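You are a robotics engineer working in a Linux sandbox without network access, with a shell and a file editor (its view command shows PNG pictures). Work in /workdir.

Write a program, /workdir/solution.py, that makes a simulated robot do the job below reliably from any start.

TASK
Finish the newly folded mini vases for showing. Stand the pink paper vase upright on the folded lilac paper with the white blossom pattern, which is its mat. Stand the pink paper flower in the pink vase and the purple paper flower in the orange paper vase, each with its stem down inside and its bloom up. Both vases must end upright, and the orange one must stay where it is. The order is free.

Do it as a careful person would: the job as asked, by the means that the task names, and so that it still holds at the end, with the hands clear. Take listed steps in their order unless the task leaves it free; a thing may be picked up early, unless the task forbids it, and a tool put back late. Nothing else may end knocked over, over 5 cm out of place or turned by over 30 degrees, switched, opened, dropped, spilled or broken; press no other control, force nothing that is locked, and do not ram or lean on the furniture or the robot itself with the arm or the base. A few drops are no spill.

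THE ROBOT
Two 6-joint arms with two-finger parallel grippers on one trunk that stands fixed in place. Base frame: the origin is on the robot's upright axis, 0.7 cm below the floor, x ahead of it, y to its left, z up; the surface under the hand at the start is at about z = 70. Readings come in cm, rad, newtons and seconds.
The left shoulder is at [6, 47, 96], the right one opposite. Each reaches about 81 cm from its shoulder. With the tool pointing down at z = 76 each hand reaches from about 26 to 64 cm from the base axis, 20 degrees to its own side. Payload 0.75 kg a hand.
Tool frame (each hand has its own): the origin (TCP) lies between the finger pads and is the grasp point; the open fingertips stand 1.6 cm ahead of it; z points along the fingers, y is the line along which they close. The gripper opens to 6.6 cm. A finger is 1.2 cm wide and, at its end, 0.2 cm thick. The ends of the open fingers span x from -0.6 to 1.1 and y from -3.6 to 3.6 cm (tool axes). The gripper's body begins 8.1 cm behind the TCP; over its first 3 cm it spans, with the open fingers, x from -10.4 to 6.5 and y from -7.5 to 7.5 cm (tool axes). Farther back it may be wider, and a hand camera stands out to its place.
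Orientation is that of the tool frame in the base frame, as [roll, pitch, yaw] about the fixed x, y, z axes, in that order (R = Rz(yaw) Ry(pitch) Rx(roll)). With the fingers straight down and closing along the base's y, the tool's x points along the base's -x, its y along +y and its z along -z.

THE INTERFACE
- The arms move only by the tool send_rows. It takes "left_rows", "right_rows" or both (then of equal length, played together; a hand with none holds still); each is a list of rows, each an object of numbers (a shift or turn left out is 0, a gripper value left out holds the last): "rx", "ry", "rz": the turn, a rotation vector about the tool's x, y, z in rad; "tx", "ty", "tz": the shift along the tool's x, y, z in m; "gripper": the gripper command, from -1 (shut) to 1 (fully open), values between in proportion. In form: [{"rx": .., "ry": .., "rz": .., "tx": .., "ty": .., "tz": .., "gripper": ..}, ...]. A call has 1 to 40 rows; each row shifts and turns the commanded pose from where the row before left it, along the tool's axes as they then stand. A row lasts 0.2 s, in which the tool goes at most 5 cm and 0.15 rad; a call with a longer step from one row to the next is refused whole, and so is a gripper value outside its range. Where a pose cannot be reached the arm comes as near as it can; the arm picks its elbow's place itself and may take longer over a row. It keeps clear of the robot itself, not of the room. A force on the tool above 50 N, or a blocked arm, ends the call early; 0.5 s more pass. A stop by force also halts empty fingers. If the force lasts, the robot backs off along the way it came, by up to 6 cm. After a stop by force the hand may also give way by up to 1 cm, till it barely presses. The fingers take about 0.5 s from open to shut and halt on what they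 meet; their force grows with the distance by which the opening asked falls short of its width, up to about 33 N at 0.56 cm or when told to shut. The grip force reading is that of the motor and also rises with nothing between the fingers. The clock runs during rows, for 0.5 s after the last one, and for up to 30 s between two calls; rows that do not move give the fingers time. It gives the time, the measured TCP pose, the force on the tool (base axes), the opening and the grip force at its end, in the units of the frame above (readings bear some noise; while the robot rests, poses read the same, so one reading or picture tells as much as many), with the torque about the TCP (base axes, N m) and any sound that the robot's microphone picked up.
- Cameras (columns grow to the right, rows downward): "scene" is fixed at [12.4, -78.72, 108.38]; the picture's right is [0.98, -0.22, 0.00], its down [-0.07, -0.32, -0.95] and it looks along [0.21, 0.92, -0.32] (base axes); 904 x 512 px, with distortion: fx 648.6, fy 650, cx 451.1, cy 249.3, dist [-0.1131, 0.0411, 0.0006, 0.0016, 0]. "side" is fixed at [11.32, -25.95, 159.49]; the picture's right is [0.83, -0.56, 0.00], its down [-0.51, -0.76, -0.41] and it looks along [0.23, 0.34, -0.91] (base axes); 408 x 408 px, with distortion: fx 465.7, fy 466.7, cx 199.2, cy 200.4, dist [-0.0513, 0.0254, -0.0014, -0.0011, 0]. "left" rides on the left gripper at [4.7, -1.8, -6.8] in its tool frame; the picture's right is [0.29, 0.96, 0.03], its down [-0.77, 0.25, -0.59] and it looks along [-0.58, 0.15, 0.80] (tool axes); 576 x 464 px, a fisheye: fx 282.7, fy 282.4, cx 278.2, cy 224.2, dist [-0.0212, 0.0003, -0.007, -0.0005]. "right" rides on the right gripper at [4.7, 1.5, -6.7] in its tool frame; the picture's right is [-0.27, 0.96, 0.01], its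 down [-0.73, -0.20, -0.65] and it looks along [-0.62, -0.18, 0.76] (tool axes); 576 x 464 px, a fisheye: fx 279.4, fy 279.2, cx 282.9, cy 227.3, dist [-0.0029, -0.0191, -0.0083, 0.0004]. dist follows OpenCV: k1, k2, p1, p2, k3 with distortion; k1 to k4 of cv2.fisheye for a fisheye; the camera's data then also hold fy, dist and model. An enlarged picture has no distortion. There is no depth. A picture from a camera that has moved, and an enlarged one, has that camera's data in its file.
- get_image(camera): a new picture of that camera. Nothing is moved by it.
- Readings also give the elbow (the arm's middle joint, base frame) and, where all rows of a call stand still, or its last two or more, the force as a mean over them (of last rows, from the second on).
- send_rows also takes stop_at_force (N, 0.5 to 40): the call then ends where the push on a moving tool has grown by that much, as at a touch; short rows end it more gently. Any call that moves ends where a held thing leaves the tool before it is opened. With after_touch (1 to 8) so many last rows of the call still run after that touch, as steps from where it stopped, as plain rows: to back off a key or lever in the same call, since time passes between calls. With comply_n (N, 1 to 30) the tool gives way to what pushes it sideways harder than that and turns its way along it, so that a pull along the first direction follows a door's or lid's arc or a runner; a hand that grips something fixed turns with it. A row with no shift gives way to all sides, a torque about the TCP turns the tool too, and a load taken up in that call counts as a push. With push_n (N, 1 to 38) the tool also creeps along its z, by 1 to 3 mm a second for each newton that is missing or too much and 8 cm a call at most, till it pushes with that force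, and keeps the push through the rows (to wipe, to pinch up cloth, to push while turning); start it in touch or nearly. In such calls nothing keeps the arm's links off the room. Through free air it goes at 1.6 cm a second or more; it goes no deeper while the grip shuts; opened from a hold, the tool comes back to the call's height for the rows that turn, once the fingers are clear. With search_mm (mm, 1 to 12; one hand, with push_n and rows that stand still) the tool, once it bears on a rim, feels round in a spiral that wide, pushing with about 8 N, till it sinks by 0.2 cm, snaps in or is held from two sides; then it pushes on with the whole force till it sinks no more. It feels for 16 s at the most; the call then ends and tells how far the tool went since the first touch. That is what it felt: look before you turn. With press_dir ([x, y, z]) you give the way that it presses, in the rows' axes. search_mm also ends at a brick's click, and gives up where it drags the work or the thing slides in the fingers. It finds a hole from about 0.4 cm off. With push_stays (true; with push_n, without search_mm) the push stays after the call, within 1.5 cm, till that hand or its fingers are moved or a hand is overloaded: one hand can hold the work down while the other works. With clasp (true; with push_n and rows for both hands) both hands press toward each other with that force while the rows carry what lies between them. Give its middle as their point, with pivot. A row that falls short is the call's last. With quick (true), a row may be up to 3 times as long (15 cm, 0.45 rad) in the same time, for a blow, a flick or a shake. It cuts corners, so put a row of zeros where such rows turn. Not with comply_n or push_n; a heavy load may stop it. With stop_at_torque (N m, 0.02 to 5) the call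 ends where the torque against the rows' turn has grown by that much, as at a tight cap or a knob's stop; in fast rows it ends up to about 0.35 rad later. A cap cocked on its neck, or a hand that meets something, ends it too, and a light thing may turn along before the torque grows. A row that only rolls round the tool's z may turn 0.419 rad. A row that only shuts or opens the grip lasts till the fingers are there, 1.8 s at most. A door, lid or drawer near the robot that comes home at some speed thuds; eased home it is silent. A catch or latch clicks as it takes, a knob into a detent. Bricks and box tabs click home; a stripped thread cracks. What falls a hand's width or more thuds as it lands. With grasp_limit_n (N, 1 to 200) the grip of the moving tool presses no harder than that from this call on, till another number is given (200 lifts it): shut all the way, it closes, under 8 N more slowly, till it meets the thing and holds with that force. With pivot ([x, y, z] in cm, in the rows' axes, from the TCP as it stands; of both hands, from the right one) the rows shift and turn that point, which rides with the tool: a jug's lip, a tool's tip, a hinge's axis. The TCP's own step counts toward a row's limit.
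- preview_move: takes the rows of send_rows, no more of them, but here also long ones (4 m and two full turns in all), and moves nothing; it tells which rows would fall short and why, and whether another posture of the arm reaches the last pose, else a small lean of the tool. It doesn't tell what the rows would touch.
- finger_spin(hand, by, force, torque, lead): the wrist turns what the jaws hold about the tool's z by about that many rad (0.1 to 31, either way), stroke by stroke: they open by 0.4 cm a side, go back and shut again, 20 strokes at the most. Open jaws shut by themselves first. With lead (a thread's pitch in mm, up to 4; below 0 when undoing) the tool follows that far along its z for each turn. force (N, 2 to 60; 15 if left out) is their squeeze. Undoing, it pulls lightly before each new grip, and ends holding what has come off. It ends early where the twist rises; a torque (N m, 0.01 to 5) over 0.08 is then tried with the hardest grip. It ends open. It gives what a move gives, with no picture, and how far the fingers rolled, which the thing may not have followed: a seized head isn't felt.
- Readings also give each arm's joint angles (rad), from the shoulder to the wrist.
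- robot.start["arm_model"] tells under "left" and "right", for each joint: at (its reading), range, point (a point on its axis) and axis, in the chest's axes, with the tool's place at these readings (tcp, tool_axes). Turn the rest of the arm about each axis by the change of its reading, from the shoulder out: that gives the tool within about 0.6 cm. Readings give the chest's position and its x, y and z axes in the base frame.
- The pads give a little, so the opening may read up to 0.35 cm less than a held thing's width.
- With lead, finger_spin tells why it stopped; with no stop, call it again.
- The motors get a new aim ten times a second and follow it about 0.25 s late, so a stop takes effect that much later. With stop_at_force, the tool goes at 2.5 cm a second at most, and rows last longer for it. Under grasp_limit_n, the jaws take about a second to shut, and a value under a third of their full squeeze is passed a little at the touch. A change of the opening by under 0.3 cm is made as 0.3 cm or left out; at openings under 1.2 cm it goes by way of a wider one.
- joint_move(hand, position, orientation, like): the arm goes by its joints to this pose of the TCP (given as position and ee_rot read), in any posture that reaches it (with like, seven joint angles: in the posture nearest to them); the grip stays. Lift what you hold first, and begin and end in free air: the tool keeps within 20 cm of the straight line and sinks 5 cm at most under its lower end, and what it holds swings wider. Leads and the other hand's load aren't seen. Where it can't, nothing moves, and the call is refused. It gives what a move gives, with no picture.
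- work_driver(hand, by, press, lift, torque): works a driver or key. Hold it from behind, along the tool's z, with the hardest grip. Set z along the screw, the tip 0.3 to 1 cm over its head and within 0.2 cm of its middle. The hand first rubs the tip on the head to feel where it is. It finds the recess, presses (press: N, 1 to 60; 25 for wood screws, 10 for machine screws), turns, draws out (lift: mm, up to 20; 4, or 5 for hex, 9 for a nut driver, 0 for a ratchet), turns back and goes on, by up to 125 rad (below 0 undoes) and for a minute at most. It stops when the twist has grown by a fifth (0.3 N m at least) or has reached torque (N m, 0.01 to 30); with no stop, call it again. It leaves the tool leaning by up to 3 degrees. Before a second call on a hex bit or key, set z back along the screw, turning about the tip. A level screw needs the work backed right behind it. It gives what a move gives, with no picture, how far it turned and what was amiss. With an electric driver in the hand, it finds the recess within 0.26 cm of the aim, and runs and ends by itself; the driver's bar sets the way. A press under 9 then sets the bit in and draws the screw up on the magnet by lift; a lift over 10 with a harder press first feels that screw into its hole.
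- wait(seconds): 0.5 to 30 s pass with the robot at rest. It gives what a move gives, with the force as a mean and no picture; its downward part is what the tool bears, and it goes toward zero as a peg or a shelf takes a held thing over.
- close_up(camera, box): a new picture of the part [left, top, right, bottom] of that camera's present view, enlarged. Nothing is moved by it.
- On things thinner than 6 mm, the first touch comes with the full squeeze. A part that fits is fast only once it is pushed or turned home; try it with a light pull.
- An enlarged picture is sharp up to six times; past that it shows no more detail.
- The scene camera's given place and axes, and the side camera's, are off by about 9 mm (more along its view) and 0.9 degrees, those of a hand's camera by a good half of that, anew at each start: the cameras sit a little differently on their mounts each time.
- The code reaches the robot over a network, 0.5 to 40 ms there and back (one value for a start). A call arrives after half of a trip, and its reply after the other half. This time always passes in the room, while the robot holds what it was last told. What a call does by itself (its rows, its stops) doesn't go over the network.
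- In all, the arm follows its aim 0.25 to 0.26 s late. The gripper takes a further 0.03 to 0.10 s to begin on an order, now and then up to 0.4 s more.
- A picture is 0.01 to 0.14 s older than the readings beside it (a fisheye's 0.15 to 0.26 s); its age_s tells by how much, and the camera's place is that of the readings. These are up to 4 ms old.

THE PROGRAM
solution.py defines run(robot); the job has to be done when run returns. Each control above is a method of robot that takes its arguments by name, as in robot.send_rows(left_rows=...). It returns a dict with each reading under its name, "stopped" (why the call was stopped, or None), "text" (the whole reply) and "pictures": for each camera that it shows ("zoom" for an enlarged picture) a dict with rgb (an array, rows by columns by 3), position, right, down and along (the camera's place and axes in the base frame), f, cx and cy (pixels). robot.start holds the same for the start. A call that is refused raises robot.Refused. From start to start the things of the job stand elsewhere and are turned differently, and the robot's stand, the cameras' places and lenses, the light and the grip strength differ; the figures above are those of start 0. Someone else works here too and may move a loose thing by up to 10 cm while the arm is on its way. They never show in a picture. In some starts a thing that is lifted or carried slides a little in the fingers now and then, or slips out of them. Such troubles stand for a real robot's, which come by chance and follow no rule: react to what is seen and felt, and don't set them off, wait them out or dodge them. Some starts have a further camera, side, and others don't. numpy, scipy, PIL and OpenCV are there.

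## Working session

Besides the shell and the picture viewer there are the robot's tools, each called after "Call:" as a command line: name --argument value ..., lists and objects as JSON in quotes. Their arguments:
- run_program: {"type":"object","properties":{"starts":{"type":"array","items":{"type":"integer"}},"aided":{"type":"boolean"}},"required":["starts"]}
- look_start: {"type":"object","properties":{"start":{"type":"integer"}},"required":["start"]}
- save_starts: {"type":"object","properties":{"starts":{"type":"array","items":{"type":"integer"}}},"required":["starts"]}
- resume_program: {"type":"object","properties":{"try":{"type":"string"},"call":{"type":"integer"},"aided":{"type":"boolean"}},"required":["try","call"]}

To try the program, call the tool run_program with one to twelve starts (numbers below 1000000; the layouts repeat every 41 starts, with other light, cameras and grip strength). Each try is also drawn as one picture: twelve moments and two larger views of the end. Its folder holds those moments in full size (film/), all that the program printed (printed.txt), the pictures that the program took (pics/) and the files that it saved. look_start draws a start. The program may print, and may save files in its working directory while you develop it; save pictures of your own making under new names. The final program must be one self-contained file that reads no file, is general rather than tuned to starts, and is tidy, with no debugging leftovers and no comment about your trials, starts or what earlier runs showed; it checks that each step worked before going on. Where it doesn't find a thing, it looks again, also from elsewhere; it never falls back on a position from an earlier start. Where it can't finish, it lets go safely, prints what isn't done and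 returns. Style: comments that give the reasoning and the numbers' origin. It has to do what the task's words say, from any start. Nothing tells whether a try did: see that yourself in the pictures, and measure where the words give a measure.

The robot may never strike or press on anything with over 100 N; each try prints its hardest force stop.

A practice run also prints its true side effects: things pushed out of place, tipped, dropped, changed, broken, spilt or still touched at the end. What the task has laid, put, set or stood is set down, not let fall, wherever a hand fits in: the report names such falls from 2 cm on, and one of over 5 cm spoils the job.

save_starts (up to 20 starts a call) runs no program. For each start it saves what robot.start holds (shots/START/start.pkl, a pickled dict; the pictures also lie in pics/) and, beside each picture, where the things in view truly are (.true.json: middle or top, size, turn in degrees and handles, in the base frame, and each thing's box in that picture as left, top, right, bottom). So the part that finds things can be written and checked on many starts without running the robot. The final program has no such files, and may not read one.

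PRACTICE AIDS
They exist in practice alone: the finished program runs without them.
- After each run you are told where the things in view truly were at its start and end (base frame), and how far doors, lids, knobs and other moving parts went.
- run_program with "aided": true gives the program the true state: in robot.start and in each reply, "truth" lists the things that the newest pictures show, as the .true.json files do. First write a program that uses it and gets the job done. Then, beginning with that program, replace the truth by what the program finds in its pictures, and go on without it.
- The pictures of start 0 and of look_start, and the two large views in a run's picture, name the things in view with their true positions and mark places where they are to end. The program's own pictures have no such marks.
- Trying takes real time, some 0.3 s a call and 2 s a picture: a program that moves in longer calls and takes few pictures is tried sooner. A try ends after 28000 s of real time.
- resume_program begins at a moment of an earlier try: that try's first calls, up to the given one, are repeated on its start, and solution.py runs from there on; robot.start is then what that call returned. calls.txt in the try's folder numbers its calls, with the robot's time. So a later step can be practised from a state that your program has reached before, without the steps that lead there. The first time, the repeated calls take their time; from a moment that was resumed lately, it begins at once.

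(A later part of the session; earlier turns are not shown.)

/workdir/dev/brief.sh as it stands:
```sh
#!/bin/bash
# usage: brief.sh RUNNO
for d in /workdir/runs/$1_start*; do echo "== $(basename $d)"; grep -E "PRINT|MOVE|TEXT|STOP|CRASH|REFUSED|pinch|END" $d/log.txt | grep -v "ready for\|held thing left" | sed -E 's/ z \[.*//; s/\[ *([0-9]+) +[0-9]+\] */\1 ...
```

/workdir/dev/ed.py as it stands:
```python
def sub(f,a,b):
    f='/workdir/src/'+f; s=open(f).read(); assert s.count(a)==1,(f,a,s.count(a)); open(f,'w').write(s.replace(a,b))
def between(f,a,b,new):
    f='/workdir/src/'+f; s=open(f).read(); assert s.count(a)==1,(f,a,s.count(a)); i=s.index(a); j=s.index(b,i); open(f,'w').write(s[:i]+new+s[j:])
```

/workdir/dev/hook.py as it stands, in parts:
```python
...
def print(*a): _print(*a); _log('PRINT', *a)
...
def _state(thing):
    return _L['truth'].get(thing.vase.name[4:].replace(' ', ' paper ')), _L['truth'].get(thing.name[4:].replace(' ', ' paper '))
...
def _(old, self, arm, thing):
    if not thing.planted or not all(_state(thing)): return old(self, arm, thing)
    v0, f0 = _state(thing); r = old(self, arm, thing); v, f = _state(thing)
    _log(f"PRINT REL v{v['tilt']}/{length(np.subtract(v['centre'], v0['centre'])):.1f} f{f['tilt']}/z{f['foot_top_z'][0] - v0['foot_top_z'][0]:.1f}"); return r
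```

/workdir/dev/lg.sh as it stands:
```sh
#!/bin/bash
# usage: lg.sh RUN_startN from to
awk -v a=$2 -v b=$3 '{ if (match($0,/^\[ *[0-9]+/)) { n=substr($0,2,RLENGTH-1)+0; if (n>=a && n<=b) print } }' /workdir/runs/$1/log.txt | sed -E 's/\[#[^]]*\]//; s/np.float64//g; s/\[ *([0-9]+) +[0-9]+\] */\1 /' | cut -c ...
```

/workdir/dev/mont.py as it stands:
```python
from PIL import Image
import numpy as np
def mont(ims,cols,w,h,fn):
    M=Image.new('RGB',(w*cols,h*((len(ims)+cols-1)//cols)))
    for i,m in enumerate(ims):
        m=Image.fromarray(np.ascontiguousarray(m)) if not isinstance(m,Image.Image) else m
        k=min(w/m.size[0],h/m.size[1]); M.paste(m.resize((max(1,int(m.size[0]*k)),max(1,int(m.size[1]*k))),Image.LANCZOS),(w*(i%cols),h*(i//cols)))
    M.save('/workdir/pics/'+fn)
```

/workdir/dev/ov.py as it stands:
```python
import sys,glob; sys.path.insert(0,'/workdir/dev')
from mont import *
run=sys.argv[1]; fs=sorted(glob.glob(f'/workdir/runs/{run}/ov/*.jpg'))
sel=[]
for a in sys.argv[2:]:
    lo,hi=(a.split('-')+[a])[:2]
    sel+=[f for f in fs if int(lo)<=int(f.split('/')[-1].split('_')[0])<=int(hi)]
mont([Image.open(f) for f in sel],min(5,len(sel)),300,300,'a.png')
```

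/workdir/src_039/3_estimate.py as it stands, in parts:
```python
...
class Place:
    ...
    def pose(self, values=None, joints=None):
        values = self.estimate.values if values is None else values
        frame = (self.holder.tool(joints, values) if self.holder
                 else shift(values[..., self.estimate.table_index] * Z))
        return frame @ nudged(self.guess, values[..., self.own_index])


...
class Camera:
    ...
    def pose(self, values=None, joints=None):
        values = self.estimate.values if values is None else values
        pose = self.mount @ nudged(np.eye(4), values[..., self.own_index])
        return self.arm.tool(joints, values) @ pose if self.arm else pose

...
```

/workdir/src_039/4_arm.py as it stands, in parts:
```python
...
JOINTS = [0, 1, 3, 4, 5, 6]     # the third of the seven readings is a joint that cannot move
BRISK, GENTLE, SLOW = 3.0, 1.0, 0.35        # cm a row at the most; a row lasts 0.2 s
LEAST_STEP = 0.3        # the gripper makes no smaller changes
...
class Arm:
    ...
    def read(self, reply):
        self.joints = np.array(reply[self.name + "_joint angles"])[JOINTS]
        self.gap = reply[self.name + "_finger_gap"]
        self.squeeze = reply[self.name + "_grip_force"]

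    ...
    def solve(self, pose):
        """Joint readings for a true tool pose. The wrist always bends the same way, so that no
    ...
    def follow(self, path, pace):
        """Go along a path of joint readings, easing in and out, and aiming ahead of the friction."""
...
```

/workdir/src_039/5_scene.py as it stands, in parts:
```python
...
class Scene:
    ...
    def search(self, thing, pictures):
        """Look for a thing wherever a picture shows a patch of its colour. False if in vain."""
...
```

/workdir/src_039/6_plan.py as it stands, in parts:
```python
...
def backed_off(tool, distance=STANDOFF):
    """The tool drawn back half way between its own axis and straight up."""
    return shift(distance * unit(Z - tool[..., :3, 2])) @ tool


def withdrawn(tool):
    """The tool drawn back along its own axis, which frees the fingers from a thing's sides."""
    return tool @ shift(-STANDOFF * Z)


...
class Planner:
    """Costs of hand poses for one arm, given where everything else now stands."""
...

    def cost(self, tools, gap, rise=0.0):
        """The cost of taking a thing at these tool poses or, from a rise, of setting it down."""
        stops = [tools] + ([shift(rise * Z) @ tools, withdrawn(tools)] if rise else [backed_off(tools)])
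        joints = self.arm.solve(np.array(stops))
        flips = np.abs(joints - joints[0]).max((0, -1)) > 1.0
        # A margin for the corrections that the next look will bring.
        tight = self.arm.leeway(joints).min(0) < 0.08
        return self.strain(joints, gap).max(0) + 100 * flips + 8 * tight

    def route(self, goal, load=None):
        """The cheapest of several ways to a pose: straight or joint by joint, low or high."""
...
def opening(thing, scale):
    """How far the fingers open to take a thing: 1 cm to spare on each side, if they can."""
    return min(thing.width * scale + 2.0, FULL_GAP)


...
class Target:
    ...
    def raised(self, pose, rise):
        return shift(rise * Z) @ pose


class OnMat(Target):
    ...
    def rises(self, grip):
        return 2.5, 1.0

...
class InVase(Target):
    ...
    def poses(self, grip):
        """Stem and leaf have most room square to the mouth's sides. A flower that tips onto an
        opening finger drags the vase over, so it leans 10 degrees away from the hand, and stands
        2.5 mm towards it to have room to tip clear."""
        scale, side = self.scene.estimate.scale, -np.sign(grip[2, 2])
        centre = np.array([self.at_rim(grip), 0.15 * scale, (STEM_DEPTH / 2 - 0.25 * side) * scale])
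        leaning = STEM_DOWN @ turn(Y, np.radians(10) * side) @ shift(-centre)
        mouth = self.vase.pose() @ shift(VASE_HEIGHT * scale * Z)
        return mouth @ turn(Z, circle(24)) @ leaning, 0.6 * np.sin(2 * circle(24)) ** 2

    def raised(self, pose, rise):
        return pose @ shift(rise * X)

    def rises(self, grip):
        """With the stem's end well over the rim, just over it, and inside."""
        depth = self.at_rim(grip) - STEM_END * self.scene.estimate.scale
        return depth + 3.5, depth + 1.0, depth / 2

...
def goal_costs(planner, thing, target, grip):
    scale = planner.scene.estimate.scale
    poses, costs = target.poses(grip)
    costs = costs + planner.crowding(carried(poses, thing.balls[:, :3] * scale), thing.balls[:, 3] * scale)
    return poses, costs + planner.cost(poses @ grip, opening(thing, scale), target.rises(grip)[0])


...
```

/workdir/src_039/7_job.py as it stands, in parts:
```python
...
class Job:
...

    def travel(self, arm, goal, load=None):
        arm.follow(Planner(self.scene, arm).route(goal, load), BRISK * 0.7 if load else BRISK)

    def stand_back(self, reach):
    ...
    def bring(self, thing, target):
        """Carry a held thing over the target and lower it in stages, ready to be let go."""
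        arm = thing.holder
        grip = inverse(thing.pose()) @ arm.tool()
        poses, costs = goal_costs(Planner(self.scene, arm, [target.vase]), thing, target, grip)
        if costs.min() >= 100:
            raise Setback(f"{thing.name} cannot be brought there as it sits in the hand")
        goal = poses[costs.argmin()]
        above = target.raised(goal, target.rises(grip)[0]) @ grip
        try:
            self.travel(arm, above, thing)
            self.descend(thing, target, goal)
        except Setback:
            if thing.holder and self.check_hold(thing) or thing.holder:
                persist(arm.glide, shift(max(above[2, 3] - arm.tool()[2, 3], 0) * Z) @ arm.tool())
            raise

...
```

```bash
cd /workdir && grep "pink vase" runs/039_start26/log.txt | sed -E 's/\[ *([0-9]+).*TRUE.*\] tilt ([0-9]+).*/\1:\2/' | grep -v MOVE | tr '\n' ' '; dev/lg.sh 039_start26 77 106 150 | grep settle; grep "pink vase" runs/039_start26/log.txt | tail -1 | cut -c1-100;  python dev/ov.py 039_start26 117-118 372-373
```

```text
15:0 29:0 39:0 45:0 77:0 82:1 93:1 120:2 186:2 196:2 210:2 221:2 241:5 282:5 375:5 89 settle 3 calls; off [0.01, 0.06, 0.07] F [-19.5, 11.7, 2.1]
103 settle 6 calls; off [-0.05, -0.02, -0.1] F [-4.5, 2.9, -6.5]
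[375   328]   note pink vase True [#372:0.67/0.72 #373:- #374:0.75/0.75 #375:0.86/0.86] err scene:1.
```

View /workdir/pics/a.png

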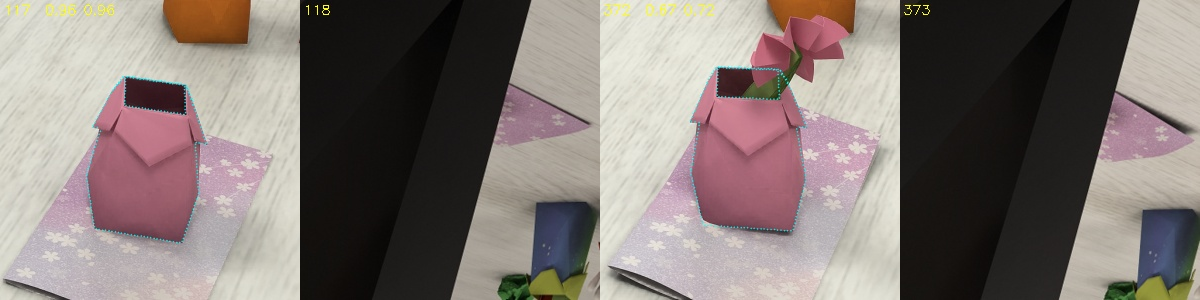

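```bash
cd /workdir && dev/lg.sh 039_start26 215 226 150 | grep settle; PYTHONPATH=dev python - <<'E'
from ed import *
between('6_plan.py','    def cost(self, tools, gap, rise=0.0):','        flips =','''    def cost(self, tools, gap, above=None):
        """The cost of taking a thing at these tool poses or, from above, of setting it down."""
        stops = [backed_off(tools)] if above is None else [above, withdrawn(tools)]
        joints = self.arm.solve(np.array([tools, *stops]))
''')
sub('6_plan.py','''    return poses, costs + planner.cost(poses @ grip, opening(thing, scale), target.rises(grip)[0])''',
'''    above = target.raised(poses, target.rises(grip)[0])
    return poses, costs + planner.cost(poses @ grip, opening(thing, scale), above @ grip)''')
sub('6_plan.py','0.15 * scale, (STEM','0.25 * scale, (STEM')
sub('7_job.py','''        try:
            self.travel(arm, above, thing)
''','''        path = Planner(self.scene, arm).route(above, thing)
        try:
            arm.follow(path, LADEN)
''')
sub('7_job.py','''    def travel(self, arm, goal, load=None):
        arm.follow(Planner(self.scene, arm).route(goal, load), BRISK * 0.7 if load else BRISK)
''','''    def travel(self, arm, goal):
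        arm.follow(Planner(self.scene, arm).route(goal), BRISK)
''')
sub('4_arm.py','BRISK, GENTLE, SLOW = 3.0, 1.0, 0.35        #','BRISK, LADEN, GENTLE, SLOW = 3.0, 2.1, 1.0, 0.35    #')
E
python - <<'E'
s=open('/workdir/dev/hook.py').read()
s=s.replace("v0, f0 = _state(thing); r = old","v0, f0 = _state(thing); P = thing.pose(); r = old").replace('''v0['foot_top_z'][0]:.1f}"); return r''','''v0['foot_top_z'][0]:.1f} y{np.subtract(f0['centre'], v0['centre']) @ (P[:3, 1] * (1, 1, 0)):.1f}>{np.subtract(f['centre'], v['centre']) @ (P[:3, 1] * (1, 1, 0)):.1f} q{(np.degrees(np.arctan2(P[1, 1], P[0, 1])) - v0['yaw'] + 45) % 90 - 45:.0f}"); return r''')
open('/workdir/dev/hook.py','w').write(s)
E
dev/mk.sh dev/hook.py; python - <<'E'
import glob,re,numpy as np
for d in sorted(glob.glob('/workdir/runs/03[69]_start*')):
    prev=None;o=[]
    for l in open(d+'/log.txt'):
        if 'pinch' in l: prev=None
        m=re.search(r'note (\w+ \w+) held True.*tip (\[.*?\]) z (\[.*?\]) F',l)
        if m:
            v=np.array(eval(m[2])+eval(m[3]))
            if prev is not None and (np.linalg.norm((v-prev)[:3])>.3 or np.linalg.norm((v-prev)[3:])>.1): o.append(f"{l[1:4]} {m[1]} {np.linalg.norm((v-prev)[:3]):.1f} {np.linalg.norm((v-prev)[3:]):.2f}")
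            prev=v
    if o: print(d[-7:],o)
E
```

```text
224 settle 3 calls; off [-0.08, -0.0, -0.07] F [27.1, -17.6, -3.0]
1547 dev/sol.py
start28 [' 88 pink vase 0.4 0.02']
```

Call:
run_program --starts '[31,32,33,34,35,36,37,38,39,40,65,43]' --aided true

```text
start 31: the program ran to its end; ended at 327 s after 343 calls; force stops 0; side effects: none; picture: runs/040_start31/film.png
truly, at the start (base frame, cm): pink paper vase middle [53.5, 48.9, 79.8], turned -146.0 degrees; lilac blossom paper middle [69.1, 37.3, 77.1], its own corners [[71.9, 45.5, 77.0], [73.8, 30.1, 77.0], [73.8, 30.1, 77.0], [71.9, 45.5, 77.0]], 51% lying open; purple paper flower middle [39.1, 56.1, 77.5], turned 178.0 degrees; orange paper vase top [57.3, 61.4, 77.2], turned -141.0 degrees; pink paper flower middle [56.1, 20.2, 77.5], turned -79.0 degrees; pink paper vase top [53.5, 48.9, 77.2], turned -146.0 degrees; bone folder middle [64.0, 3.4, 77.3], turned -136.0 degrees; wooden plaque middle [61.8, -10.6, 77.2], turned -23.0 degrees; orange paper vase middle [57.3, 61.4, 79.8], turned -141.0 degrees
truly, at the end (base frame, cm): pink paper vase middle [67.7, 39.7, 79.9], turned 97.0 degrees; lilac blossom paper middle [69.2, 37.3, 77.1], its own corners [[72.0, 45.5, 77.0], [73.8, 30.0, 77.0], [73.8, 30.0, 77.1], [72.0, 45.5, 77.0]], 51% lying open; purple paper flower middle [57.1, 61.9, 81.8], turned 88.0 degrees; orange paper vase top [57.2, 61.3, 77.2], turned -140.0 degrees; pink paper flower middle [68.0, 40.4, 81.9], turned 56.0 degrees; pink paper vase top [67.6, 39.6, 77.3], turned 97.0 degrees; orange paper vase middle [57.2, 61.3, 79.8], turned -140.0 degrees
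truly, parts that move: ink pad lid turns from 0 (shut) to 120 (open) degrees: -0 at the start, -0 to -0 on the way, -0 at the end
Both vases are ready for showing.

start 32: the program ran to its end; ended at 284 s after 307 calls; force stops 0; side effects: none; picture: runs/040_start32/film.png
truly, at the start (base frame, cm): pink paper vase middle [35.4, -0.7, 75.7], turned 10.0 degrees; lilac blossom paper middle [50.6, 2.2, 73.0], its own corners [[54.3, 9.3, 72.9], [53.8, -5.2, 72.9], [53.8, -5.2, 72.9], [54.3, 9.3, 72.9]], 51% lying open; purple paper flower middle [36.4, 21.7, 73.4], turned -53.0 degrees; orange paper vase top [52.9, 23.9, 73.0], turned 19.0 degrees; pink paper flower middle [45.1, -16.8, 73.4], turned -126.0 degrees; pink paper vase top [35.4, -0.7, 73.0], turned 10.0 degrees; bone folder middle [42.5, -27.0, 73.1], turned -20.0 degrees; red paper cube figure middle [64.6, -9.0, 74.1], turned -55.0 degrees; yellow paper cube figure middle [64.2, -15.6, 74.2], turned -85.0 degrees; orange paper vase middle [52.9, 23.9, 75.7], turned 19.0 degrees; cotton swab middle [58.5, 16.0, 76.5], turned -35.0 degrees; cotton swab middle [58.6, 16.2, 76.2], turned 12.0 degrees; cotton swab middle [58.5, 16.4, 76.2], turned -104.0 degrees; cotton swab middle [59.0, 16.3, 76.1], turned -72.0 degrees; cotton swab middle [58.7, 16.7, 76.2], turned -120.0 degrees; cotton swab middle [58.9, 16.6, 76.2], turned -117.0 degrees
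truly, at the end (base frame, cm): pink paper vase middle [50.2, 2.4, 75.8], turned 125.0 degrees; lilac blossom paper middle [50.6, 2.2, 72.9], its own corners [[54.3, 9.3, 72.9], [53.9, -5.1, 72.9], [53.9, -5.1, 73.0], [54.3, 9.3, 72.9]], 51% lying open; purple paper flower middle [53.4, 24.4, 77.7], turned 53.0 degrees; orange paper vase top [52.9, 23.8, 73.0], turned 19.0 degrees; pink paper flower middle [50.1, 3.0, 78.0], turned 83.0 degrees; pink paper vase top [50.1, 2.3, 73.1], turned 125.0 degrees; red origami paper middle [46.8, 46.6, 72.9], its own corners [[39.4, 53.6, 72.9], [39.9, 39.1, 73.2], [54.3, 39.6, 72.9], [53.8, 54.0, 73.2]], 100% lying open; wooden plaque middle [35.8, -41.0, 73.0], turned -81.0 degrees; bone folder middle [42.5, -27.0, 73.1], turned -20.0 degrees; orange paper vase middle [52.9, 23.8, 75.7], turned 19.0 degrees; wooden plaque middle [37.1, -52.9, 73.0], turned -146.0 degrees; green origami paper middle [48.0, 66.3, 72.9], its own corners [[41.7, 74.3, 73.2], [40.0, 60.0, 72.9], [54.3, 58.3, 73.2], [56.0, 72.6, 72.9]], 100% lying open
truly, parts that move: ink pad lid turns from 0 (shut) to 120 (open) degrees: -0 at the start, -0 to -0 on the way, -0 at the end
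Both vases are ready for showing.

start 33: the program ran to its end; ended at 336 s after 362 calls; force stops 0; side effects: none; picture: runs/040_start33/film.png
truly, at the start (base frame, cm): pink paper vase middle [34.5, -1.5, 76.7], turned 46.0 degrees; lilac blossom paper middle [53.9, -6.5, 73.9], its own corners [[58.1, 0.3, 73.8], [56.5, -14.1, 73.8], [56.5, -14.1, 73.8], [58.1, 0.4, 73.8]], 51% lying open; purple paper flower middle [38.9, 7.5, 74.4], turned -4.0 degrees; orange paper vase top [41.3, 26.4, 74.0], turned -153.0 degrees; pink paper flower middle [32.2, -14.3, 74.4], turned 178.0 degrees; pink paper vase top [34.5, -1.5, 74.0], turned 46.0 degrees; orange paper vase middle [41.3, 26.4, 76.7], turned -153.0 degrees; bone folder middle [39.0, -37.1, 74.1], turned 178.0 degrees; cotton swab middle [58.2, 16.8, 77.3], turned -117.0 degrees; cotton swab middle [58.4, 16.7, 77.3], turned 2.0 degrees; cotton swab middle [58.7, 17.3, 77.3], turned -3.0 degrees; cotton swab middle [58.7, 16.1, 77.3], turned -25.0 degrees; cotton swab middle [59.1, 15.9, 77.7], turned 0.0 degrees; cotton swab middle [58.8, 16.2, 77.3], turned -69.0 degrees; cotton swab middle [59.1, 17.4, 77.3], turned -19.0 degrees; cotton swab middle [59.3, 16.1, 77.2], turned -109.0 degrees
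truly, at the end (base frame, cm): pink paper vase middle [53.2, -6.6, 76.8], turned 126.0 degrees; lilac blossom paper middle [53.8, -6.5, 73.8], its own corners [[58.1, 0.3, 73.8], [56.5, -14.2, 73.8], [56.5, -14.2, 73.9], [58.1, 0.3, 73.8]], 51% lying open; purple paper flower middle [41.8, 27.2, 78.8], turned 61.0 degrees; orange paper vase top [41.3, 26.4, 74.0], turned -153.0 degrees; pink paper flower middle [53.9, -6.5, 79.1], turned 7.0 degrees; pink paper vase top [53.2, -6.6, 74.1], turned 126.0 degrees; bone folder middle [39.0, -37.1, 74.1], turned 178.0 degrees; red origami paper middle [53.3, 38.5, 73.8], its own corners [[46.3, 46.1, 73.8], [45.7, 31.5, 74.1], [60.3, 30.9, 73.8], [60.9, 45.5, 74.1]], 100% lying open; green origami paper middle [55.9, 58.3, 73.8], its own corners [[50.2, 66.8, 74.1], [47.4, 52.5, 73.8], [61.7, 49.7, 74.1], [64.5, 64.0, 73.8]], 100% lying open; orange paper vase middle [41.3, 26.4, 76.7], turned -153.0 degrees; wooden plaque middle [42.4, -45.6, 74.0], turned -107.0 degrees; eraser middle [54.2, -46.3, 74.3], turned -99.0 degrees; yellow paper cube figure middle [65.3, -26.1, 75.1], turned -140.0 degrees
Looking again for the purple flower and its place.
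Both vases are ready for showing.

start 34: the program ran to its end; ended at 299 s after 313 calls; force stops 0; side effects: none; picture: runs/040_start34/film.png
truly, at the start (base frame, cm): pink paper vase middle [35.9, 10.8, 73.0], turned -94.0 degrees; lilac blossom paper middle [55.0, 11.4, 70.6], its own corners [[57.6, 18.9, 70.5], [59.3, 4.7, 70.5], [59.3, 4.7, 70.5], [57.6, 18.9, 70.5]], 51% lying open; purple paper flower middle [34.2, 26.2, 71.0], turned -39.0 degrees; orange paper vase top [48.4, 36.6, 70.7], turned 17.0 degrees; pink paper flower middle [50.0, -2.2, 71.0], turned 108.0 degrees; pink paper vase top [35.9, 10.8, 70.7], turned -94.0 degrees; orange paper vase middle [48.4, 36.6, 73.0], turned 17.0 degrees; cotton swab middle [60.4, 27.4, 74.7], turned -56.0 degrees; cotton swab middle [60.3, 27.8, 74.3], turned -81.0 degrees; cotton swab middle [60.5, 27.5, 74.4], turned -9.0 degrees; cotton swab middle [60.5, 27.7, 74.3], turned -125.0 degrees; cotton swab middle [60.6, 28.7, 74.3], turned -173.0 degrees; cotton swab middle [60.7, 28.4, 74.3], turned -54.0 degrees; cotton swab middle [60.6, 27.2, 74.2], turned -165.0 degrees; cotton swab middle [60.8, 28.0, 74.4], turned -141.0 degrees; cotton swab middle [61.3, 28.0, 74.4], turned -85.0 degrees
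truly, at the end (base frame, cm): pink paper vase middle [54.7, 11.7, 73.2], turned 19.0 degrees; lilac blossom paper middle [55.0, 11.4, 70.6], its own corners [[57.6, 18.9, 70.5], [59.3, 4.7, 70.5], [59.3, 4.7, 70.6], [57.6, 18.9, 70.5]], 51% lying open; purple paper flower middle [48.5, 37.2, 75.0], turned 79.0 degrees; orange paper vase top [48.4, 36.6, 70.7], turned 17.0 degrees; pink paper flower middle [55.5, 11.7, 75.0], turned -17.0 degrees; pink paper vase top [54.6, 11.7, 70.8], turned 19.0 degrees; red origami paper middle [44.6, 54.2, 70.5], its own corners [[36.3, 59.9, 70.5], [38.9, 45.9, 70.8], [53.0, 48.5, 70.5], [50.3, 62.6, 70.8]], 100% lying open; green origami paper middle [42.8, 73.7, 70.5], its own corners [[35.4, 80.6, 70.8], [35.9, 66.3, 70.5], [50.1, 66.8, 70.8], [49.7, 81.0, 70.5]], 100% lying open; orange paper vase middle [48.4, 36.6, 73.0], turned 17.0 degrees
Both vases are ready for showing.

start 35: the program ran to its end; ended at 363 s after 396 calls; force stops 0; side effects: none; picture: runs/040_start35/film.png
truly, at the start (base frame, cm): pink paper vase middle [56.9, -20.4, 83.5], turned 50.0 degrees; lilac blossom paper middle [68.6, -19.1, 80.8], its own corners [[72.3, -11.0, 80.6], [72.6, -27.1, 80.6], [72.6, -27.1, 80.7], [72.3, -11.0, 80.7]], 51% lying open; purple paper flower middle [35.5, -11.4, 81.2], turned -58.0 degrees; orange paper vase top [63.0, 13.3, 80.8], turned 140.0 degrees; pink paper flower middle [46.9, -41.3, 81.2], turned 159.0 degrees; pink paper vase top [56.9, -20.4, 80.8], turned 50.0 degrees; orange paper vase middle [63.0, 13.3, 83.5], turned 140.0 degrees; cotton swab middle [74.8, -0.7, 85.4], turned -84.0 degrees; red origami paper middle [61.7, 30.3, 80.6], its own corners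 [[53.0, 37.6, 80.6], [54.4, 21.6, 81.0], [70.5, 22.9, 80.6], [69.1, 39.0, 81.0]], 100% lying open; cotton swab middle [75.0, -0.2, 84.9], turned -109.0 degrees; cotton swab middle [75.0, -0.7, 85.0], turned -37.0 degrees; cotton swab middle [75.1, -1.0, 84.8], turned 167.0 degrees; cotton swab middle [75.2, -0.4, 84.9], turned -153.0 degrees; cotton swab middle [75.7, -0.4, 85.0], turned -169.0 degrees; cotton swab middle [75.7, 0.1, 84.9], turned -82.0 degrees; cotton swab middle [75.8, 0.4, 84.9], turned 159.0 degrees
truly, at the end (base frame, cm): pink paper vase middle [68.5, -19.0, 83.6], turned -17.0 degrees; lilac blossom paper middle [68.8, -19.0, 80.7], its own corners [[72.5, -10.8, 80.6], [72.8, -27.0, 80.6], [72.8, -27.0, 80.7], [72.5, -10.8, 80.7]], 52% lying open; purple paper flower middle [64.2, 13.6, 85.6], turned 14.0 degrees; orange paper vase top [63.5, 13.2, 80.8], turned 142.0 degrees; pink paper flower middle [68.6, -19.6, 85.9], turned -75.0 degrees; pink paper vase top [68.7, -19.0, 81.0], turned -17.0 degrees; red origami paper middle [61.7, 30.3, 80.6], its own corners [[53.0, 37.6, 80.6], [54.4, 21.6, 81.0], [70.5, 22.9, 80.6], [69.1, 39.0, 81.0]], 100% lying open
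truly, parts that move: ink pad lid turns from 0 (shut) to 120 (open) degrees: -0 at the start, -0 to -0 on the way, -0 at the end
Both vases are ready for showing.

start 36: the program ran to its end; ended at 301 s after 323 calls; force stops 0; side effects: none; picture: runs/040_start36/film.png
truly, at the start (base frame, cm): pink paper vase middle [27.0, 0.2, 73.8], turned -28.0 degrees; lilac blossom paper middle [49.5, 4.8, 71.1], its own corners [[52.9, 11.9, 71.0], [52.9, -2.3, 71.0], [52.8, -2.3, 71.0], [52.9, 11.9, 71.0]], 51% lying open; purple paper flower middle [36.6, 2.8, 71.6], turned 129.0 degrees; orange paper vase top [36.9, 12.9, 71.2], turned -50.0 degrees; pink paper flower middle [30.3, -11.6, 71.6], turned -119.0 degrees; pink paper vase top [27.0, 0.2, 71.2], turned -28.0 degrees; bone folder middle [47.2, -22.6, 71.2], turned -147.0 degrees; wooden plaque middle [39.5, -32.6, 71.2], turned -88.0 degrees; orange paper vase middle [36.9, 12.9, 73.8], turned -50.0 degrees; eraser middle [51.8, -31.1, 71.5], turned -58.0 degrees; cotton swab middle [52.3, 18.3, 74.4], turned -115.0 degrees; cotton swab middle [52.6, 18.2, 74.4], turned 4.0 degrees; cotton swab middle [53.2, 17.5, 74.8], turned 2.0 degrees; cotton swab middle [52.8, 18.8, 74.4], turned -1.0 degrees; cotton swab middle [52.9, 18.1, 74.4], turned -83.0 degrees; cotton swab middle [52.8, 17.6, 74.4], turned -23.0 degrees
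truly, at the end (base frame, cm): pink paper vase middle [49.3, 3.9, 73.9], turned 66.0 degrees; lilac blossom paper middle [49.3, 4.7, 71.1], its own corners [[52.9, 11.8, 71.0], [52.6, -2.5, 71.0], [52.6, -2.5, 71.0], [52.9, 11.8, 71.1]], 52% lying open; purple paper flower middle [36.6, 12.1, 75.9], turned -106.0 degrees; orange paper vase top [36.9, 12.9, 71.2], turned -50.0 degrees; pink paper flower middle [49.9, 4.0, 76.1], turned 13.0 degrees; pink paper vase top [49.2, 3.9, 71.3], turned 66.0 degrees; red origami paper middle [44.3, 48.6, 71.0], its own corners [[36.7, 55.2, 71.0], [37.6, 41.0, 71.3], [51.9, 41.9, 71.0], [50.9, 56.2, 71.3]], 100% lying open; wooden plaque middle [39.5, -32.6, 71.2], turned -88.0 degrees; orange paper vase middle [36.9, 12.9, 73.8], turned -50.0 degrees; bone folder middle [47.2, -22.6, 71.2], turned -147.0 degrees; cotton swab middle [52.8, 18.8, 74.4], turned -1.0 degrees; cotton swab middle [52.3, 18.3, 74.4], turned -115.0 degrees; cotton swab middle [53.2, 18.9, 74.4], turned -17.0 degrees; cotton swab middle [52.6, 18.2, 74.4], turned 4.0 degrees; green origami paper middle [44.8, 68.1, 71.0], its own corners [[38.3, 75.8, 71.3], [37.0, 61.6, 71.0], [51.2, 60.4, 71.3], [52.5, 74.6, 71.0]], 100% lying open; cotton swab middle [53.2, 18.5, 74.5], turned -27.0 degrees
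truly, parts that move: ink pad lid turns from 0 (shut) to 120 (open) degrees: -0 at the start, -0 to -0 on the way, -0 at the end
Both vases are ready for showing.

start 37: the program ran to its end; ended at 276 s after 313 calls; force stops 0; side effects: none; picture: runs/040_start37/film.png
truly, at the start (base frame, cm): pink paper vase middle [40.5, 7.2, 73.6], turned -12.0 degrees; lilac blossom paper middle [55.2, -0.7, 71.0], its own corners [[58.4, 6.5, 70.9], [58.7, -7.7, 70.9], [58.7, -7.7, 70.9], [58.3, 6.5, 70.9]], 51% lying open; purple paper flower middle [21.8, 4.5, 71.4], turned -10.0 degrees; orange paper vase top [36.4, 16.7, 71.1], turned 105.0 degrees; pink paper flower middle [43.6, -12.8, 71.4], turned 159.0 degrees; pink paper vase top [40.5, 7.2, 71.1], turned -12.0 degrees; orange paper vase middle [36.4, 16.7, 73.6], turned 105.0 degrees; cotton swab middle [51.6, 14.1, 74.7], turned -123.0 degrees; cotton swab middle [52.5, 13.1, 75.1], turned -7.0 degrees; cotton swab middle [52.1, 13.4, 74.7], turned -32.0 degrees; cotton swab middle [52.6, 14.2, 74.8], turned -35.0 degrees; cotton swab middle [52.6, 13.9, 74.7], turned -89.0 degrees; cotton swab middle [52.9, 14.1, 74.7], turned -103.0 degrees; cotton swab middle [52.8, 13.7, 74.6], turned -44.0 degrees; cotton swab middle [52.8, 13.3, 74.6], turned -115.0 degrees; cotton swab middle [53.0, 13.3, 74.7], turned -63.0 degrees
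truly, at the end (base frame, cm): pink paper vase middle [54.8, -0.3, 73.7], turned -2.0 degrees; lilac blossom paper middle [55.2, -0.7, 71.0], its own corners [[58.4, 6.5, 70.9], [58.7, -7.7, 70.9], [58.7, -7.7, 70.9], [58.4, 6.5, 70.9]], 51% lying open; purple paper flower middle [37.1, 16.6, 75.6], turned -22.0 degrees; orange paper vase top [36.4, 16.7, 71.1], turned 105.0 degrees; pink paper flower middle [55.3, 0.0, 75.9], turned 35.0 degrees; pink paper vase top [54.7, -0.3, 71.2], turned -2.0 degrees; red origami paper middle [48.8, 42.5, 70.9], its own corners [[41.1, 48.9, 70.9], [42.4, 34.8, 71.2], [56.5, 36.1, 70.9], [55.1, 50.2, 71.2]], 100% lying open; orange paper vase middle [36.4, 16.7, 73.6], turned 105.0 degrees; green origami paper middle [48.7, 61.8, 70.9], its own corners [[42.1, 69.3, 71.2], [41.3, 55.2, 70.9], [55.3, 54.4, 71.2], [56.2, 68.5, 70.9]], 100% lying open; wooden plaque middle [46.4, -40.2, 71.1], turned -60.0 degrees
Both vases are ready for showing.

start 38: the program ran to its end; ended at 290 s after 325 calls; force stops 0; side effects: none; picture: runs/040_start38/film.png
truly, at the start (base frame, cm): pink paper vase middle [31.7, -15.9, 72.6], turned 61.0 degrees; lilac blossom paper middle [42.3, -26.2, 70.3], its own corners [[49.3, -22.8, 70.1], [40.5, -33.8, 70.1], [40.5, -33.8, 70.2], [49.3, -22.8, 70.2]], 51% lying open; purple paper flower middle [30.3, 2.4, 70.6], turned 37.0 degrees; orange paper vase top [47.3, -8.6, 70.3], turned -27.0 degrees; pink paper flower middle [27.9, -26.7, 70.6], turned 75.0 degrees; pink paper vase top [31.7, -15.9, 70.3], turned 61.0 degrees; orange paper vase middle [47.3, -8.6, 72.6], turned -27.0 degrees; cotton swab middle [56.7, -17.4, 73.4], turned -140.0 degrees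; cotton swab middle [57.4, -17.1, 73.5], turned -27.0 degrees; cotton swab middle [56.9, -17.6, 73.4], turned -22.0 degrees; cotton swab middle [57.8, -17.2, 73.5], turned -43.0 degrees; cotton swab middle [57.2, -17.7, 73.5], turned -108.0 degrees; cotton swab middle [56.9, -18.2, 73.5], turned -49.0 degrees; cotton swab middle [57.1, -18.1, 73.5], turned -93.0 degrees; cotton swab middle [57.2, -18.5, 73.8], turned -24.0 degrees; cotton swab middle [58.0, -17.6, 73.5], turned -32.0 degrees
truly, at the end (base frame, cm): pink paper vase middle [42.1, -26.1, 72.7], turned 52.0 degrees; lilac blossom paper middle [42.3, -26.2, 70.2], its own corners [[49.3, -22.8, 70.1], [40.6, -33.8, 70.1], [40.6, -33.8, 70.2], [49.3, -22.8, 70.2]], 51% lying open; purple paper flower middle [47.8, -8.3, 74.3], turned 6.0 degrees; orange paper vase top [47.1, -8.3, 70.3], turned -28.0 degrees; pink paper flower middle [42.7, -25.9, 74.4], turned 7.0 degrees; pink paper vase top [42.0, -26.0, 70.4], turned 52.0 degrees; yellow paper cube figure middle [41.6, -47.4, 71.4], turned -122.0 degrees; eraser middle [22.6, -57.9, 70.6], turned -103.0 degrees; black felt pen cap middle [27.5, -60.8, 70.7], turned -122.0 degrees; black felt pen middle [31.5, -63.3, 70.7], turned -122.0 degrees; bone folder middle [15.5, -40.7, 70.4], turned 91.0 degrees; red paper cube figure middle [46.7, -43.9, 71.3], turned 47.0 degrees; pink felt pen cap middle [25.2, -64.8, 70.7], turned -115.0 degrees; pink felt pen middle [29.5, -66.8, 70.7], turned -115.0 degrees; wooden plaque middle [10.1, -48.7, 70.3], turned -70.0 degrees; pen pot middle [44.7, -70.0, 74.4], turned -157.0 degrees
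truly, parts that move: desk lamp head turns from 0 (shut) to 45 (open) degrees: -0 at the start, -0 to -0 on the way, -0 at the end
Both vases are ready for showing.

start 39: the program ran to its end; ended at 297 s after 328 calls; force stops 0; side effects: none; picture: runs/040_start39/film.png
truly, at the start (base frame, cm): pink paper vase middle [44.9, -18.1, 81.7], turned -135.0 degrees; lilac blossom paper middle [69.4, -18.8, 79.0], its own corners [[73.9, -11.4, 78.9], [72.4, -26.9, 78.9], [72.4, -26.9, 78.9], [73.9, -11.4, 78.9]], 51% lying open; purple paper flower middle [45.7, -6.9, 79.5], turned -174.0 degrees; orange paper vase top [54.8, 7.7, 79.1], turned -11.0 degrees; pink paper flower middle [38.7, -41.5, 79.5], turned -13.0 degrees; pink paper vase top [44.9, -18.1, 79.1], turned -135.0 degrees; orange paper vase middle [54.8, 7.7, 81.7], turned -11.0 degrees; bone folder middle [56.1, -47.8, 79.2], turned -46.0 degrees; wooden plaque middle [57.0, -59.8, 79.1], turned -62.0 degrees; cotton swab middle [73.9, -5.0, 83.2], turned -48.0 degrees; cotton swab middle [74.2, -5.1, 82.6], turned -157.0 degrees; cotton swab middle [74.7, -4.7, 82.4], turned -116.0 degrees; cotton swab middle [74.6, -5.0, 82.5], turned -91.0 degrees
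truly, at the end (base frame, cm): pink paper vase middle [69.4, -18.5, 81.9], turned 156.0 degrees; lilac blossom paper middle [69.6, -18.8, 79.0], its own corners [[74.1, -11.4, 78.9], [72.6, -26.9, 78.9], [72.5, -26.9, 78.9], [74.1, -11.4, 78.9]], 53% lying open; purple paper flower middle [55.0, 7.9, 84.0], turned 39.0 degrees; orange paper vase top [54.6, 7.4, 79.1], turned -12.0 degrees; pink paper flower middle [70.0, -18.3, 84.3], turned 40.0 degrees; pink paper vase top [69.6, -18.6, 79.2], turned 156.0 degrees
truly, parts that move: ink pad lid turns from 0 (shut) to 120 (open) degrees: -0 at the start, -0 to -0 on the way, -0 at the end
Both vases are ready for showing.

start 40: the program ran to its end; ended at 265 s after 300 calls; force stops 0; side effects: none; picture: runs/040_start40/film.png
truly, at the start (base frame, cm): pink paper vase middle [40.5, -21.7, 72.4], turned 46.0 degrees; lilac blossom paper middle [32.0, -36.7, 69.9], its own corners [[39.3, -34.3, 69.7], [29.3, -43.8, 69.7], [29.3, -43.8, 69.8], [39.3, -34.3, 69.8]], 51% lying open; purple paper flower middle [23.9, -4.6, 70.3], turned 60.0 degrees; orange paper vase top [31.8, -13.7, 69.9], turned 123.0 degrees; pink paper flower middle [28.4, -25.7, 70.3], turned 4.0 degrees; pink paper vase top [40.5, -21.7, 69.9], turned 46.0 degrees; orange paper vase middle [31.8, -13.7, 72.4], turned 123.0 degrees; red paper cube figure middle [34.6, -54.4, 70.9], turned -102.0 degrees; yellow paper cube figure middle [28.3, -57.3, 71.0], turned -139.0 degrees; yellow paper flower middle [57.2, -26.4, 74.2], turned -88.0 degrees; beige paper flower middle [56.5, -25.3, 74.4], turned -93.0 degrees; red pencil middle [46.0, -60.9, 70.3], turned -135.0 degrees; cotton swab middle [51.3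, -21.5, 73.7], turned -67.0 degrees; cotton swab middle [51.7, -21.9, 73.3], turned -123.0 degrees; cotton swab middle [51.6, -21.7, 73.2], turned -176.0 degrees; orange pencil middle [47.0, -62.4, 70.3], turned -135.0 degrees
truly, at the end (base frame, cm): pink paper vase middle [31.9, -36.3, 72.5], turned 101.0 degrees; lilac blossom paper middle [32.0, -36.6, 69.8], its own corners [[39.3, -34.3, 69.7], [29.2, -43.8, 69.7], [29.2, -43.8, 69.8], [39.3, -34.3, 69.8]], 51% lying open; purple paper flower middle [32.5, -14.1, 74.3], turned -23.0 degrees; orange paper vase top [31.8, -13.7, 69.9], turned 123.0 degrees; pink paper flower middle [32.7, -36.6, 74.4], turned -29.0 degrees; pink paper vase top [31.9, -36.3, 70.0], turned 101.0 degrees; yellow paper cube figure middle [28.3, -57.3, 71.0], turned -139.0 degrees; red paper cube figure middle [34.6, -54.4, 70.9], turned -102.0 degrees; glue stick cap middle [37.6, -75.8, 77.2], turned -132.0 degrees; glue stick middle [37.6, -75.8, 73.6], turned -132.0 degrees; black felt pen middle [16.3, -71.3, 70.3], turned -131.0 degrees; black felt pen cap middle [12.8, -68.3, 70.3], turned -131.0 degrees; red pencil middle [46.0, -60.9, 70.3], turned -135.0 degrees; orange pencil middle [47.0, -62.4, 70.3], turned -135.0 degrees; pink felt pen middle [13.9, -74.4, 70.3], turned -124.0 degrees; pen pot middle [33.4, -82.3, 74.2], turned -175.0 degrees
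Both vases are ready for showing.

start 65: the program ran to its end; ended at 562 s after 552 calls; force stops 0; side effects: purple flower broken; picture: runs/040_start65/film.png
truly, at the start (base frame, cm): pink paper vase middle [54.0, -28.8, 81.4], turned -109.0 degrees; lilac blossom paper middle [67.8, -16.5, 78.7], its own corners [[72.3, -9.1, 78.6], [70.7, -24.7, 78.6], [70.7, -24.7, 78.6], [72.3, -9.1, 78.6]], 51% lying open; purple paper flower middle [54.4, -1.6, 79.1], turned 61.0 degrees; orange paper vase top [69.4, 14.3, 78.8], turned -63.0 degrees; pink paper flower middle [48.7, -25.9, 79.1], turned 68.0 degrees; pink paper vase top [54.0, -28.8, 78.8], turned -109.0 degrees; bone folder middle [58.3, -40.5, 78.9], turned -12.0 degrees
truly, at the end (base frame, cm): pink paper vase middle [67.0, -17.4, 81.5], turned -5.0 degrees; lilac blossom paper middle [67.8, -16.4, 78.7], its own corners [[72.3, -9.0, 78.6], [70.7, -24.6, 78.6], [70.7, -24.6, 78.6], [72.3, -9.0, 78.6]], 52% lying open; purple paper flower middle [69.3, 14.0, 83.5], turned -9.0 degrees; orange paper vase top [68.7, 14.0, 78.8], turned -59.0 degrees; pink paper flower middle [67.5, -16.8, 83.5], turned 44.0 degrees; pink paper vase top [66.9, -17.4, 78.9], turned -5.0 degrees; bone folder middle [58.3, -40.5, 78.9], turned -12.0 degrees; wooden plaque middle [47.9, -61.3, 78.8], turned -112.0 degrees
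Both vases are ready for showing.

start 43: the program ran to its end; ended at 280 s after 313 calls; force stops 0; side effects: none; picture: runs/040_start43/film.png
truly, at the start (base frame, cm): pink paper vase middle [46.0, -8.8, 82.1], turned 65.0 degrees; lilac blossom paper middle [69.2, -15.7, 79.2], its own corners [[73.5, -8.1, 79.0], [72.4, -23.8, 79.0], [72.4, -23.8, 79.0], [73.5, -8.1, 79.0]], 51% lying open; purple paper flower middle [37.8, 3.7, 79.6], turned 51.0 degrees; orange paper vase top [52.1, 23.7, 79.2], turned -10.0 degrees; pink paper flower middle [50.0, -26.0, 79.6], turned -10.0 degrees; pink paper vase top [46.0, -8.8, 79.2], turned 65.0 degrees; orange paper vase middle [52.1, 23.7, 82.1], turned -10.0 degrees; cotton swab middle [74.0, 11.4, 83.4], turned -29.0 degrees; cotton swab middle [73.6, 12.7, 82.9], turned -145.0 degrees; cotton swab middle [73.8, 12.5, 82.9], turned -27.0 degrees; cotton swab middle [73.9, 11.9, 83.0], turned -98.0 degrees; cotton swab middle [74.0, 11.6, 83.0], turned 18.0 degrees
truly, at the end (base frame, cm): pink paper vase middle [68.9, -15.6, 82.2], turned -25.0 degrees; lilac blossom paper middle [69.2, -15.7, 79.1], its own corners [[73.5, -8.1, 79.0], [72.4, -23.8, 79.0], [72.4, -23.8, 79.1], [73.5, -8.1, 79.1]], 51% lying open; purple paper flower middle [52.6, 24.3, 84.4], turned 42.0 degrees; orange paper vase top [52.1, 23.6, 79.2], turned -9.0 degrees; pink paper flower middle [69.6, -15.5, 84.6], turned 12.0 degrees; pink paper vase top [68.8, -15.5, 79.3], turned -25.0 degrees; orange paper vase middle [52.1, 23.6, 82.1], turned -9.0 degrees
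Both vases are ready for showing.
```

```bash
cd /workdir && dev/brief.sh 040
```

```text
== 040_start31
26 pink vase left 0.1|71 p 4.02:1.2 low 0.82|125 pink flower left 2.3|164 p 1.58:1.6 low 0.40|221 REL v3/0.0 f78/z-0.6 y-0.3>0.5 q15|244 purple flower left 1.1|275 p 1.58:1.6 low 0.09|320 REL v0/0.1 f84/z-0.8 y-0.1>0.4 q14|343 END real 591 cpu 56|
== 040_start32
23 pink vase left 0.5|63 p 3.91:1.4 low 0.79|113 pink flower right 3.6|145 p 1.58:1.6 low -0.02|185 REL v2/0.3 f62/z0.0 y-0.3>0.3 q45|208 purple flower left 0.0|239 p 1.58:1.0 low 0.11|284 REL v0/0.1 f103/z-0.8 y-0.3>0.4 q-0|307 END real 555 cpu 53|
== 040_start33
23 pink vase right 0.1|76 p 3.90:1.8 low 0.75|133 pink flower right 1.2|171 p 1.55:2.2 low 0.56|220 REL v1/0.1 f67/z-0.3 y-0.5>-0.2 q-15|243 purple flower left 0.7|280 p 1.60:1.6 low 0.39|317 REL v0/0.0 f103/z-0.8 y-0.1>0.3 q15|340 Looking again for the purple flower and its place.|362 END real 606 cpu 59|
== 040_start34
22 pink vase left 0.3|58 p 4.25:1.0 low 0.43|110 pink flower left 0.8|152 p 1.55:4.4 low 0.25|200 REL v3/0.1 f81/z-0.5 y-0.1>0.7 q1|223 purple flower left 0.3|253 p 1.58:1.7 low 0.27|290 REL v0/0.0 f74/z-0.5 y-0.2>-0.1 q-14|313 END real 567 cpu 50|
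== 040_start35
25 pink vase right 0.2|65 p 4.03:1.6 low 1.15|115 pink flower right 0.5|153 p 1.58:2.1 low 0.09|203 REL v4/0.4 f75/z-0.3 y-0.3>-0.6 q2|226 purple flower right OnTable 3.1|260 p 1.58:1.1 low 0.01|300 purple flower left 0.2|327 p 1.58:1.1 low 0.21|373 REL v0/0.5 f80/z-0.7 y-0.2>0.8 q-0|396 END real 673 cpu 62|
== 040_start36
25 pink vase left 0.6|70 p 4.05:1.5 low 0.70|122 pink flower right 1.5|164 p 1.58:1.9 low 0.25|206 REL v2/1.1 f72/z-0.5 y-0.4>-0.5 q-15|229 purple flower left 0.7|264 p 1.56:4.4 low 0.38|300 REL v0/0.0 f103/z-0.8 y-0.3>0.2 q15|323 END real 574 cpu 53|
== 040_start37
24 pink vase right 1.4|72 p 3.87:1.3 low 0.86|122 pink flower right 0.6|149 p 1.57:1.6 low 0.31|187 REL v2/0.1 f72/z-0.4 y-0.2>-0.4 q-14|211 purple flower left 0.3|253 p 1.58:1.1 low 0.10|290 REL v0/0.0 f80/z-0.7 y-0.3>0.6 q0|313 END real 711 cpu 50|
== 040_start38
25 pink vase right 0.0|62 p 3.93:1.3 low 0.63|115 pink flower right 0.0|151 p 1.56:2.0 low 0.29|194 REL v3/0.0 f81/z-0.6 y-0.1>0.5 q-0|217 purple flower left 0.6|258 p 1.56:2.7 low 0.19|302 REL v0/0.4 f103/z-0.6 y-0.2>0.3 q1|325 END real 567 cpu 52|
== 040_start39
24 pink vase right 0.6|63 p 3.99:1.6 low 0.79|118 pink flower right 0.4|152 p 1.61:1.0 low 0.46|202 REL v4/0.1 f68/z0.0 y-0.5>-0.4 q-13|225 purple flower right 11.6|263 p 1.56:1.9 low 0.27|305 REL v0/0.2 f63/z-0.1 y-0.2>0.2 q-44|328 END real 570 cpu 54|
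== 040_start40
24 pink vase right 0.8|61 p 3.96:1.3 low 0.73|112 pink flower right 1.3|142 p 1.58:1.0 low 0.28|178 REL v2/0.1 f79/z-0.6 y-0.2>0.7 q0|201 purple flower left 5.0|238 p 1.61:1.1 low 0.15|277 REL v0/0.0 f103/z-0.7 y-0.3>0.5 q-14|300 END real 523 cpu 52|
== 040_start43
26 pink vase right 1.1|65 p 3.97:1.4 low 0.63|124 pink flower right 2.7|159 p 1.58:1.7 low 0.27|200 REL v2/0.2 f72/z-0.5 y-0.4>-0.5 q-12|223 purple flower left 0.2|252 p 1.57:1.1 low 0.22|290 REL v0/0.1 f80/z-0.8 y-0.3>0.6 q16|313 END real 621 cpu 51|
== 040_start65
26 pink vase right 0.8|66 p 3.92:1.8 low 1.04|123 pink flower right 0.2|152 p 1.59:1.7 low 0.23|196 REL v2/0.0 f76/z-0.6 y-0.4>0.6 q0|219 purple flower right OnTable 11.0|277 p 0.97:0.0 False low 0.58|310 p 1.53:1.6 low 0.07|347 purple flower left 7.4|387 TEXT ["left hand out of reach, approached as far as the arm can: row 1 (row 1: the arm can't take that pose from this posture; short by |410 p 1.00:0.1 False low 0.76|465 p 1.24:1.8 low 1.06|529 REL v0/0.1 f64/z-0.3 y-0.3>0.1 q45|552 END real 878 cpu 69|
```

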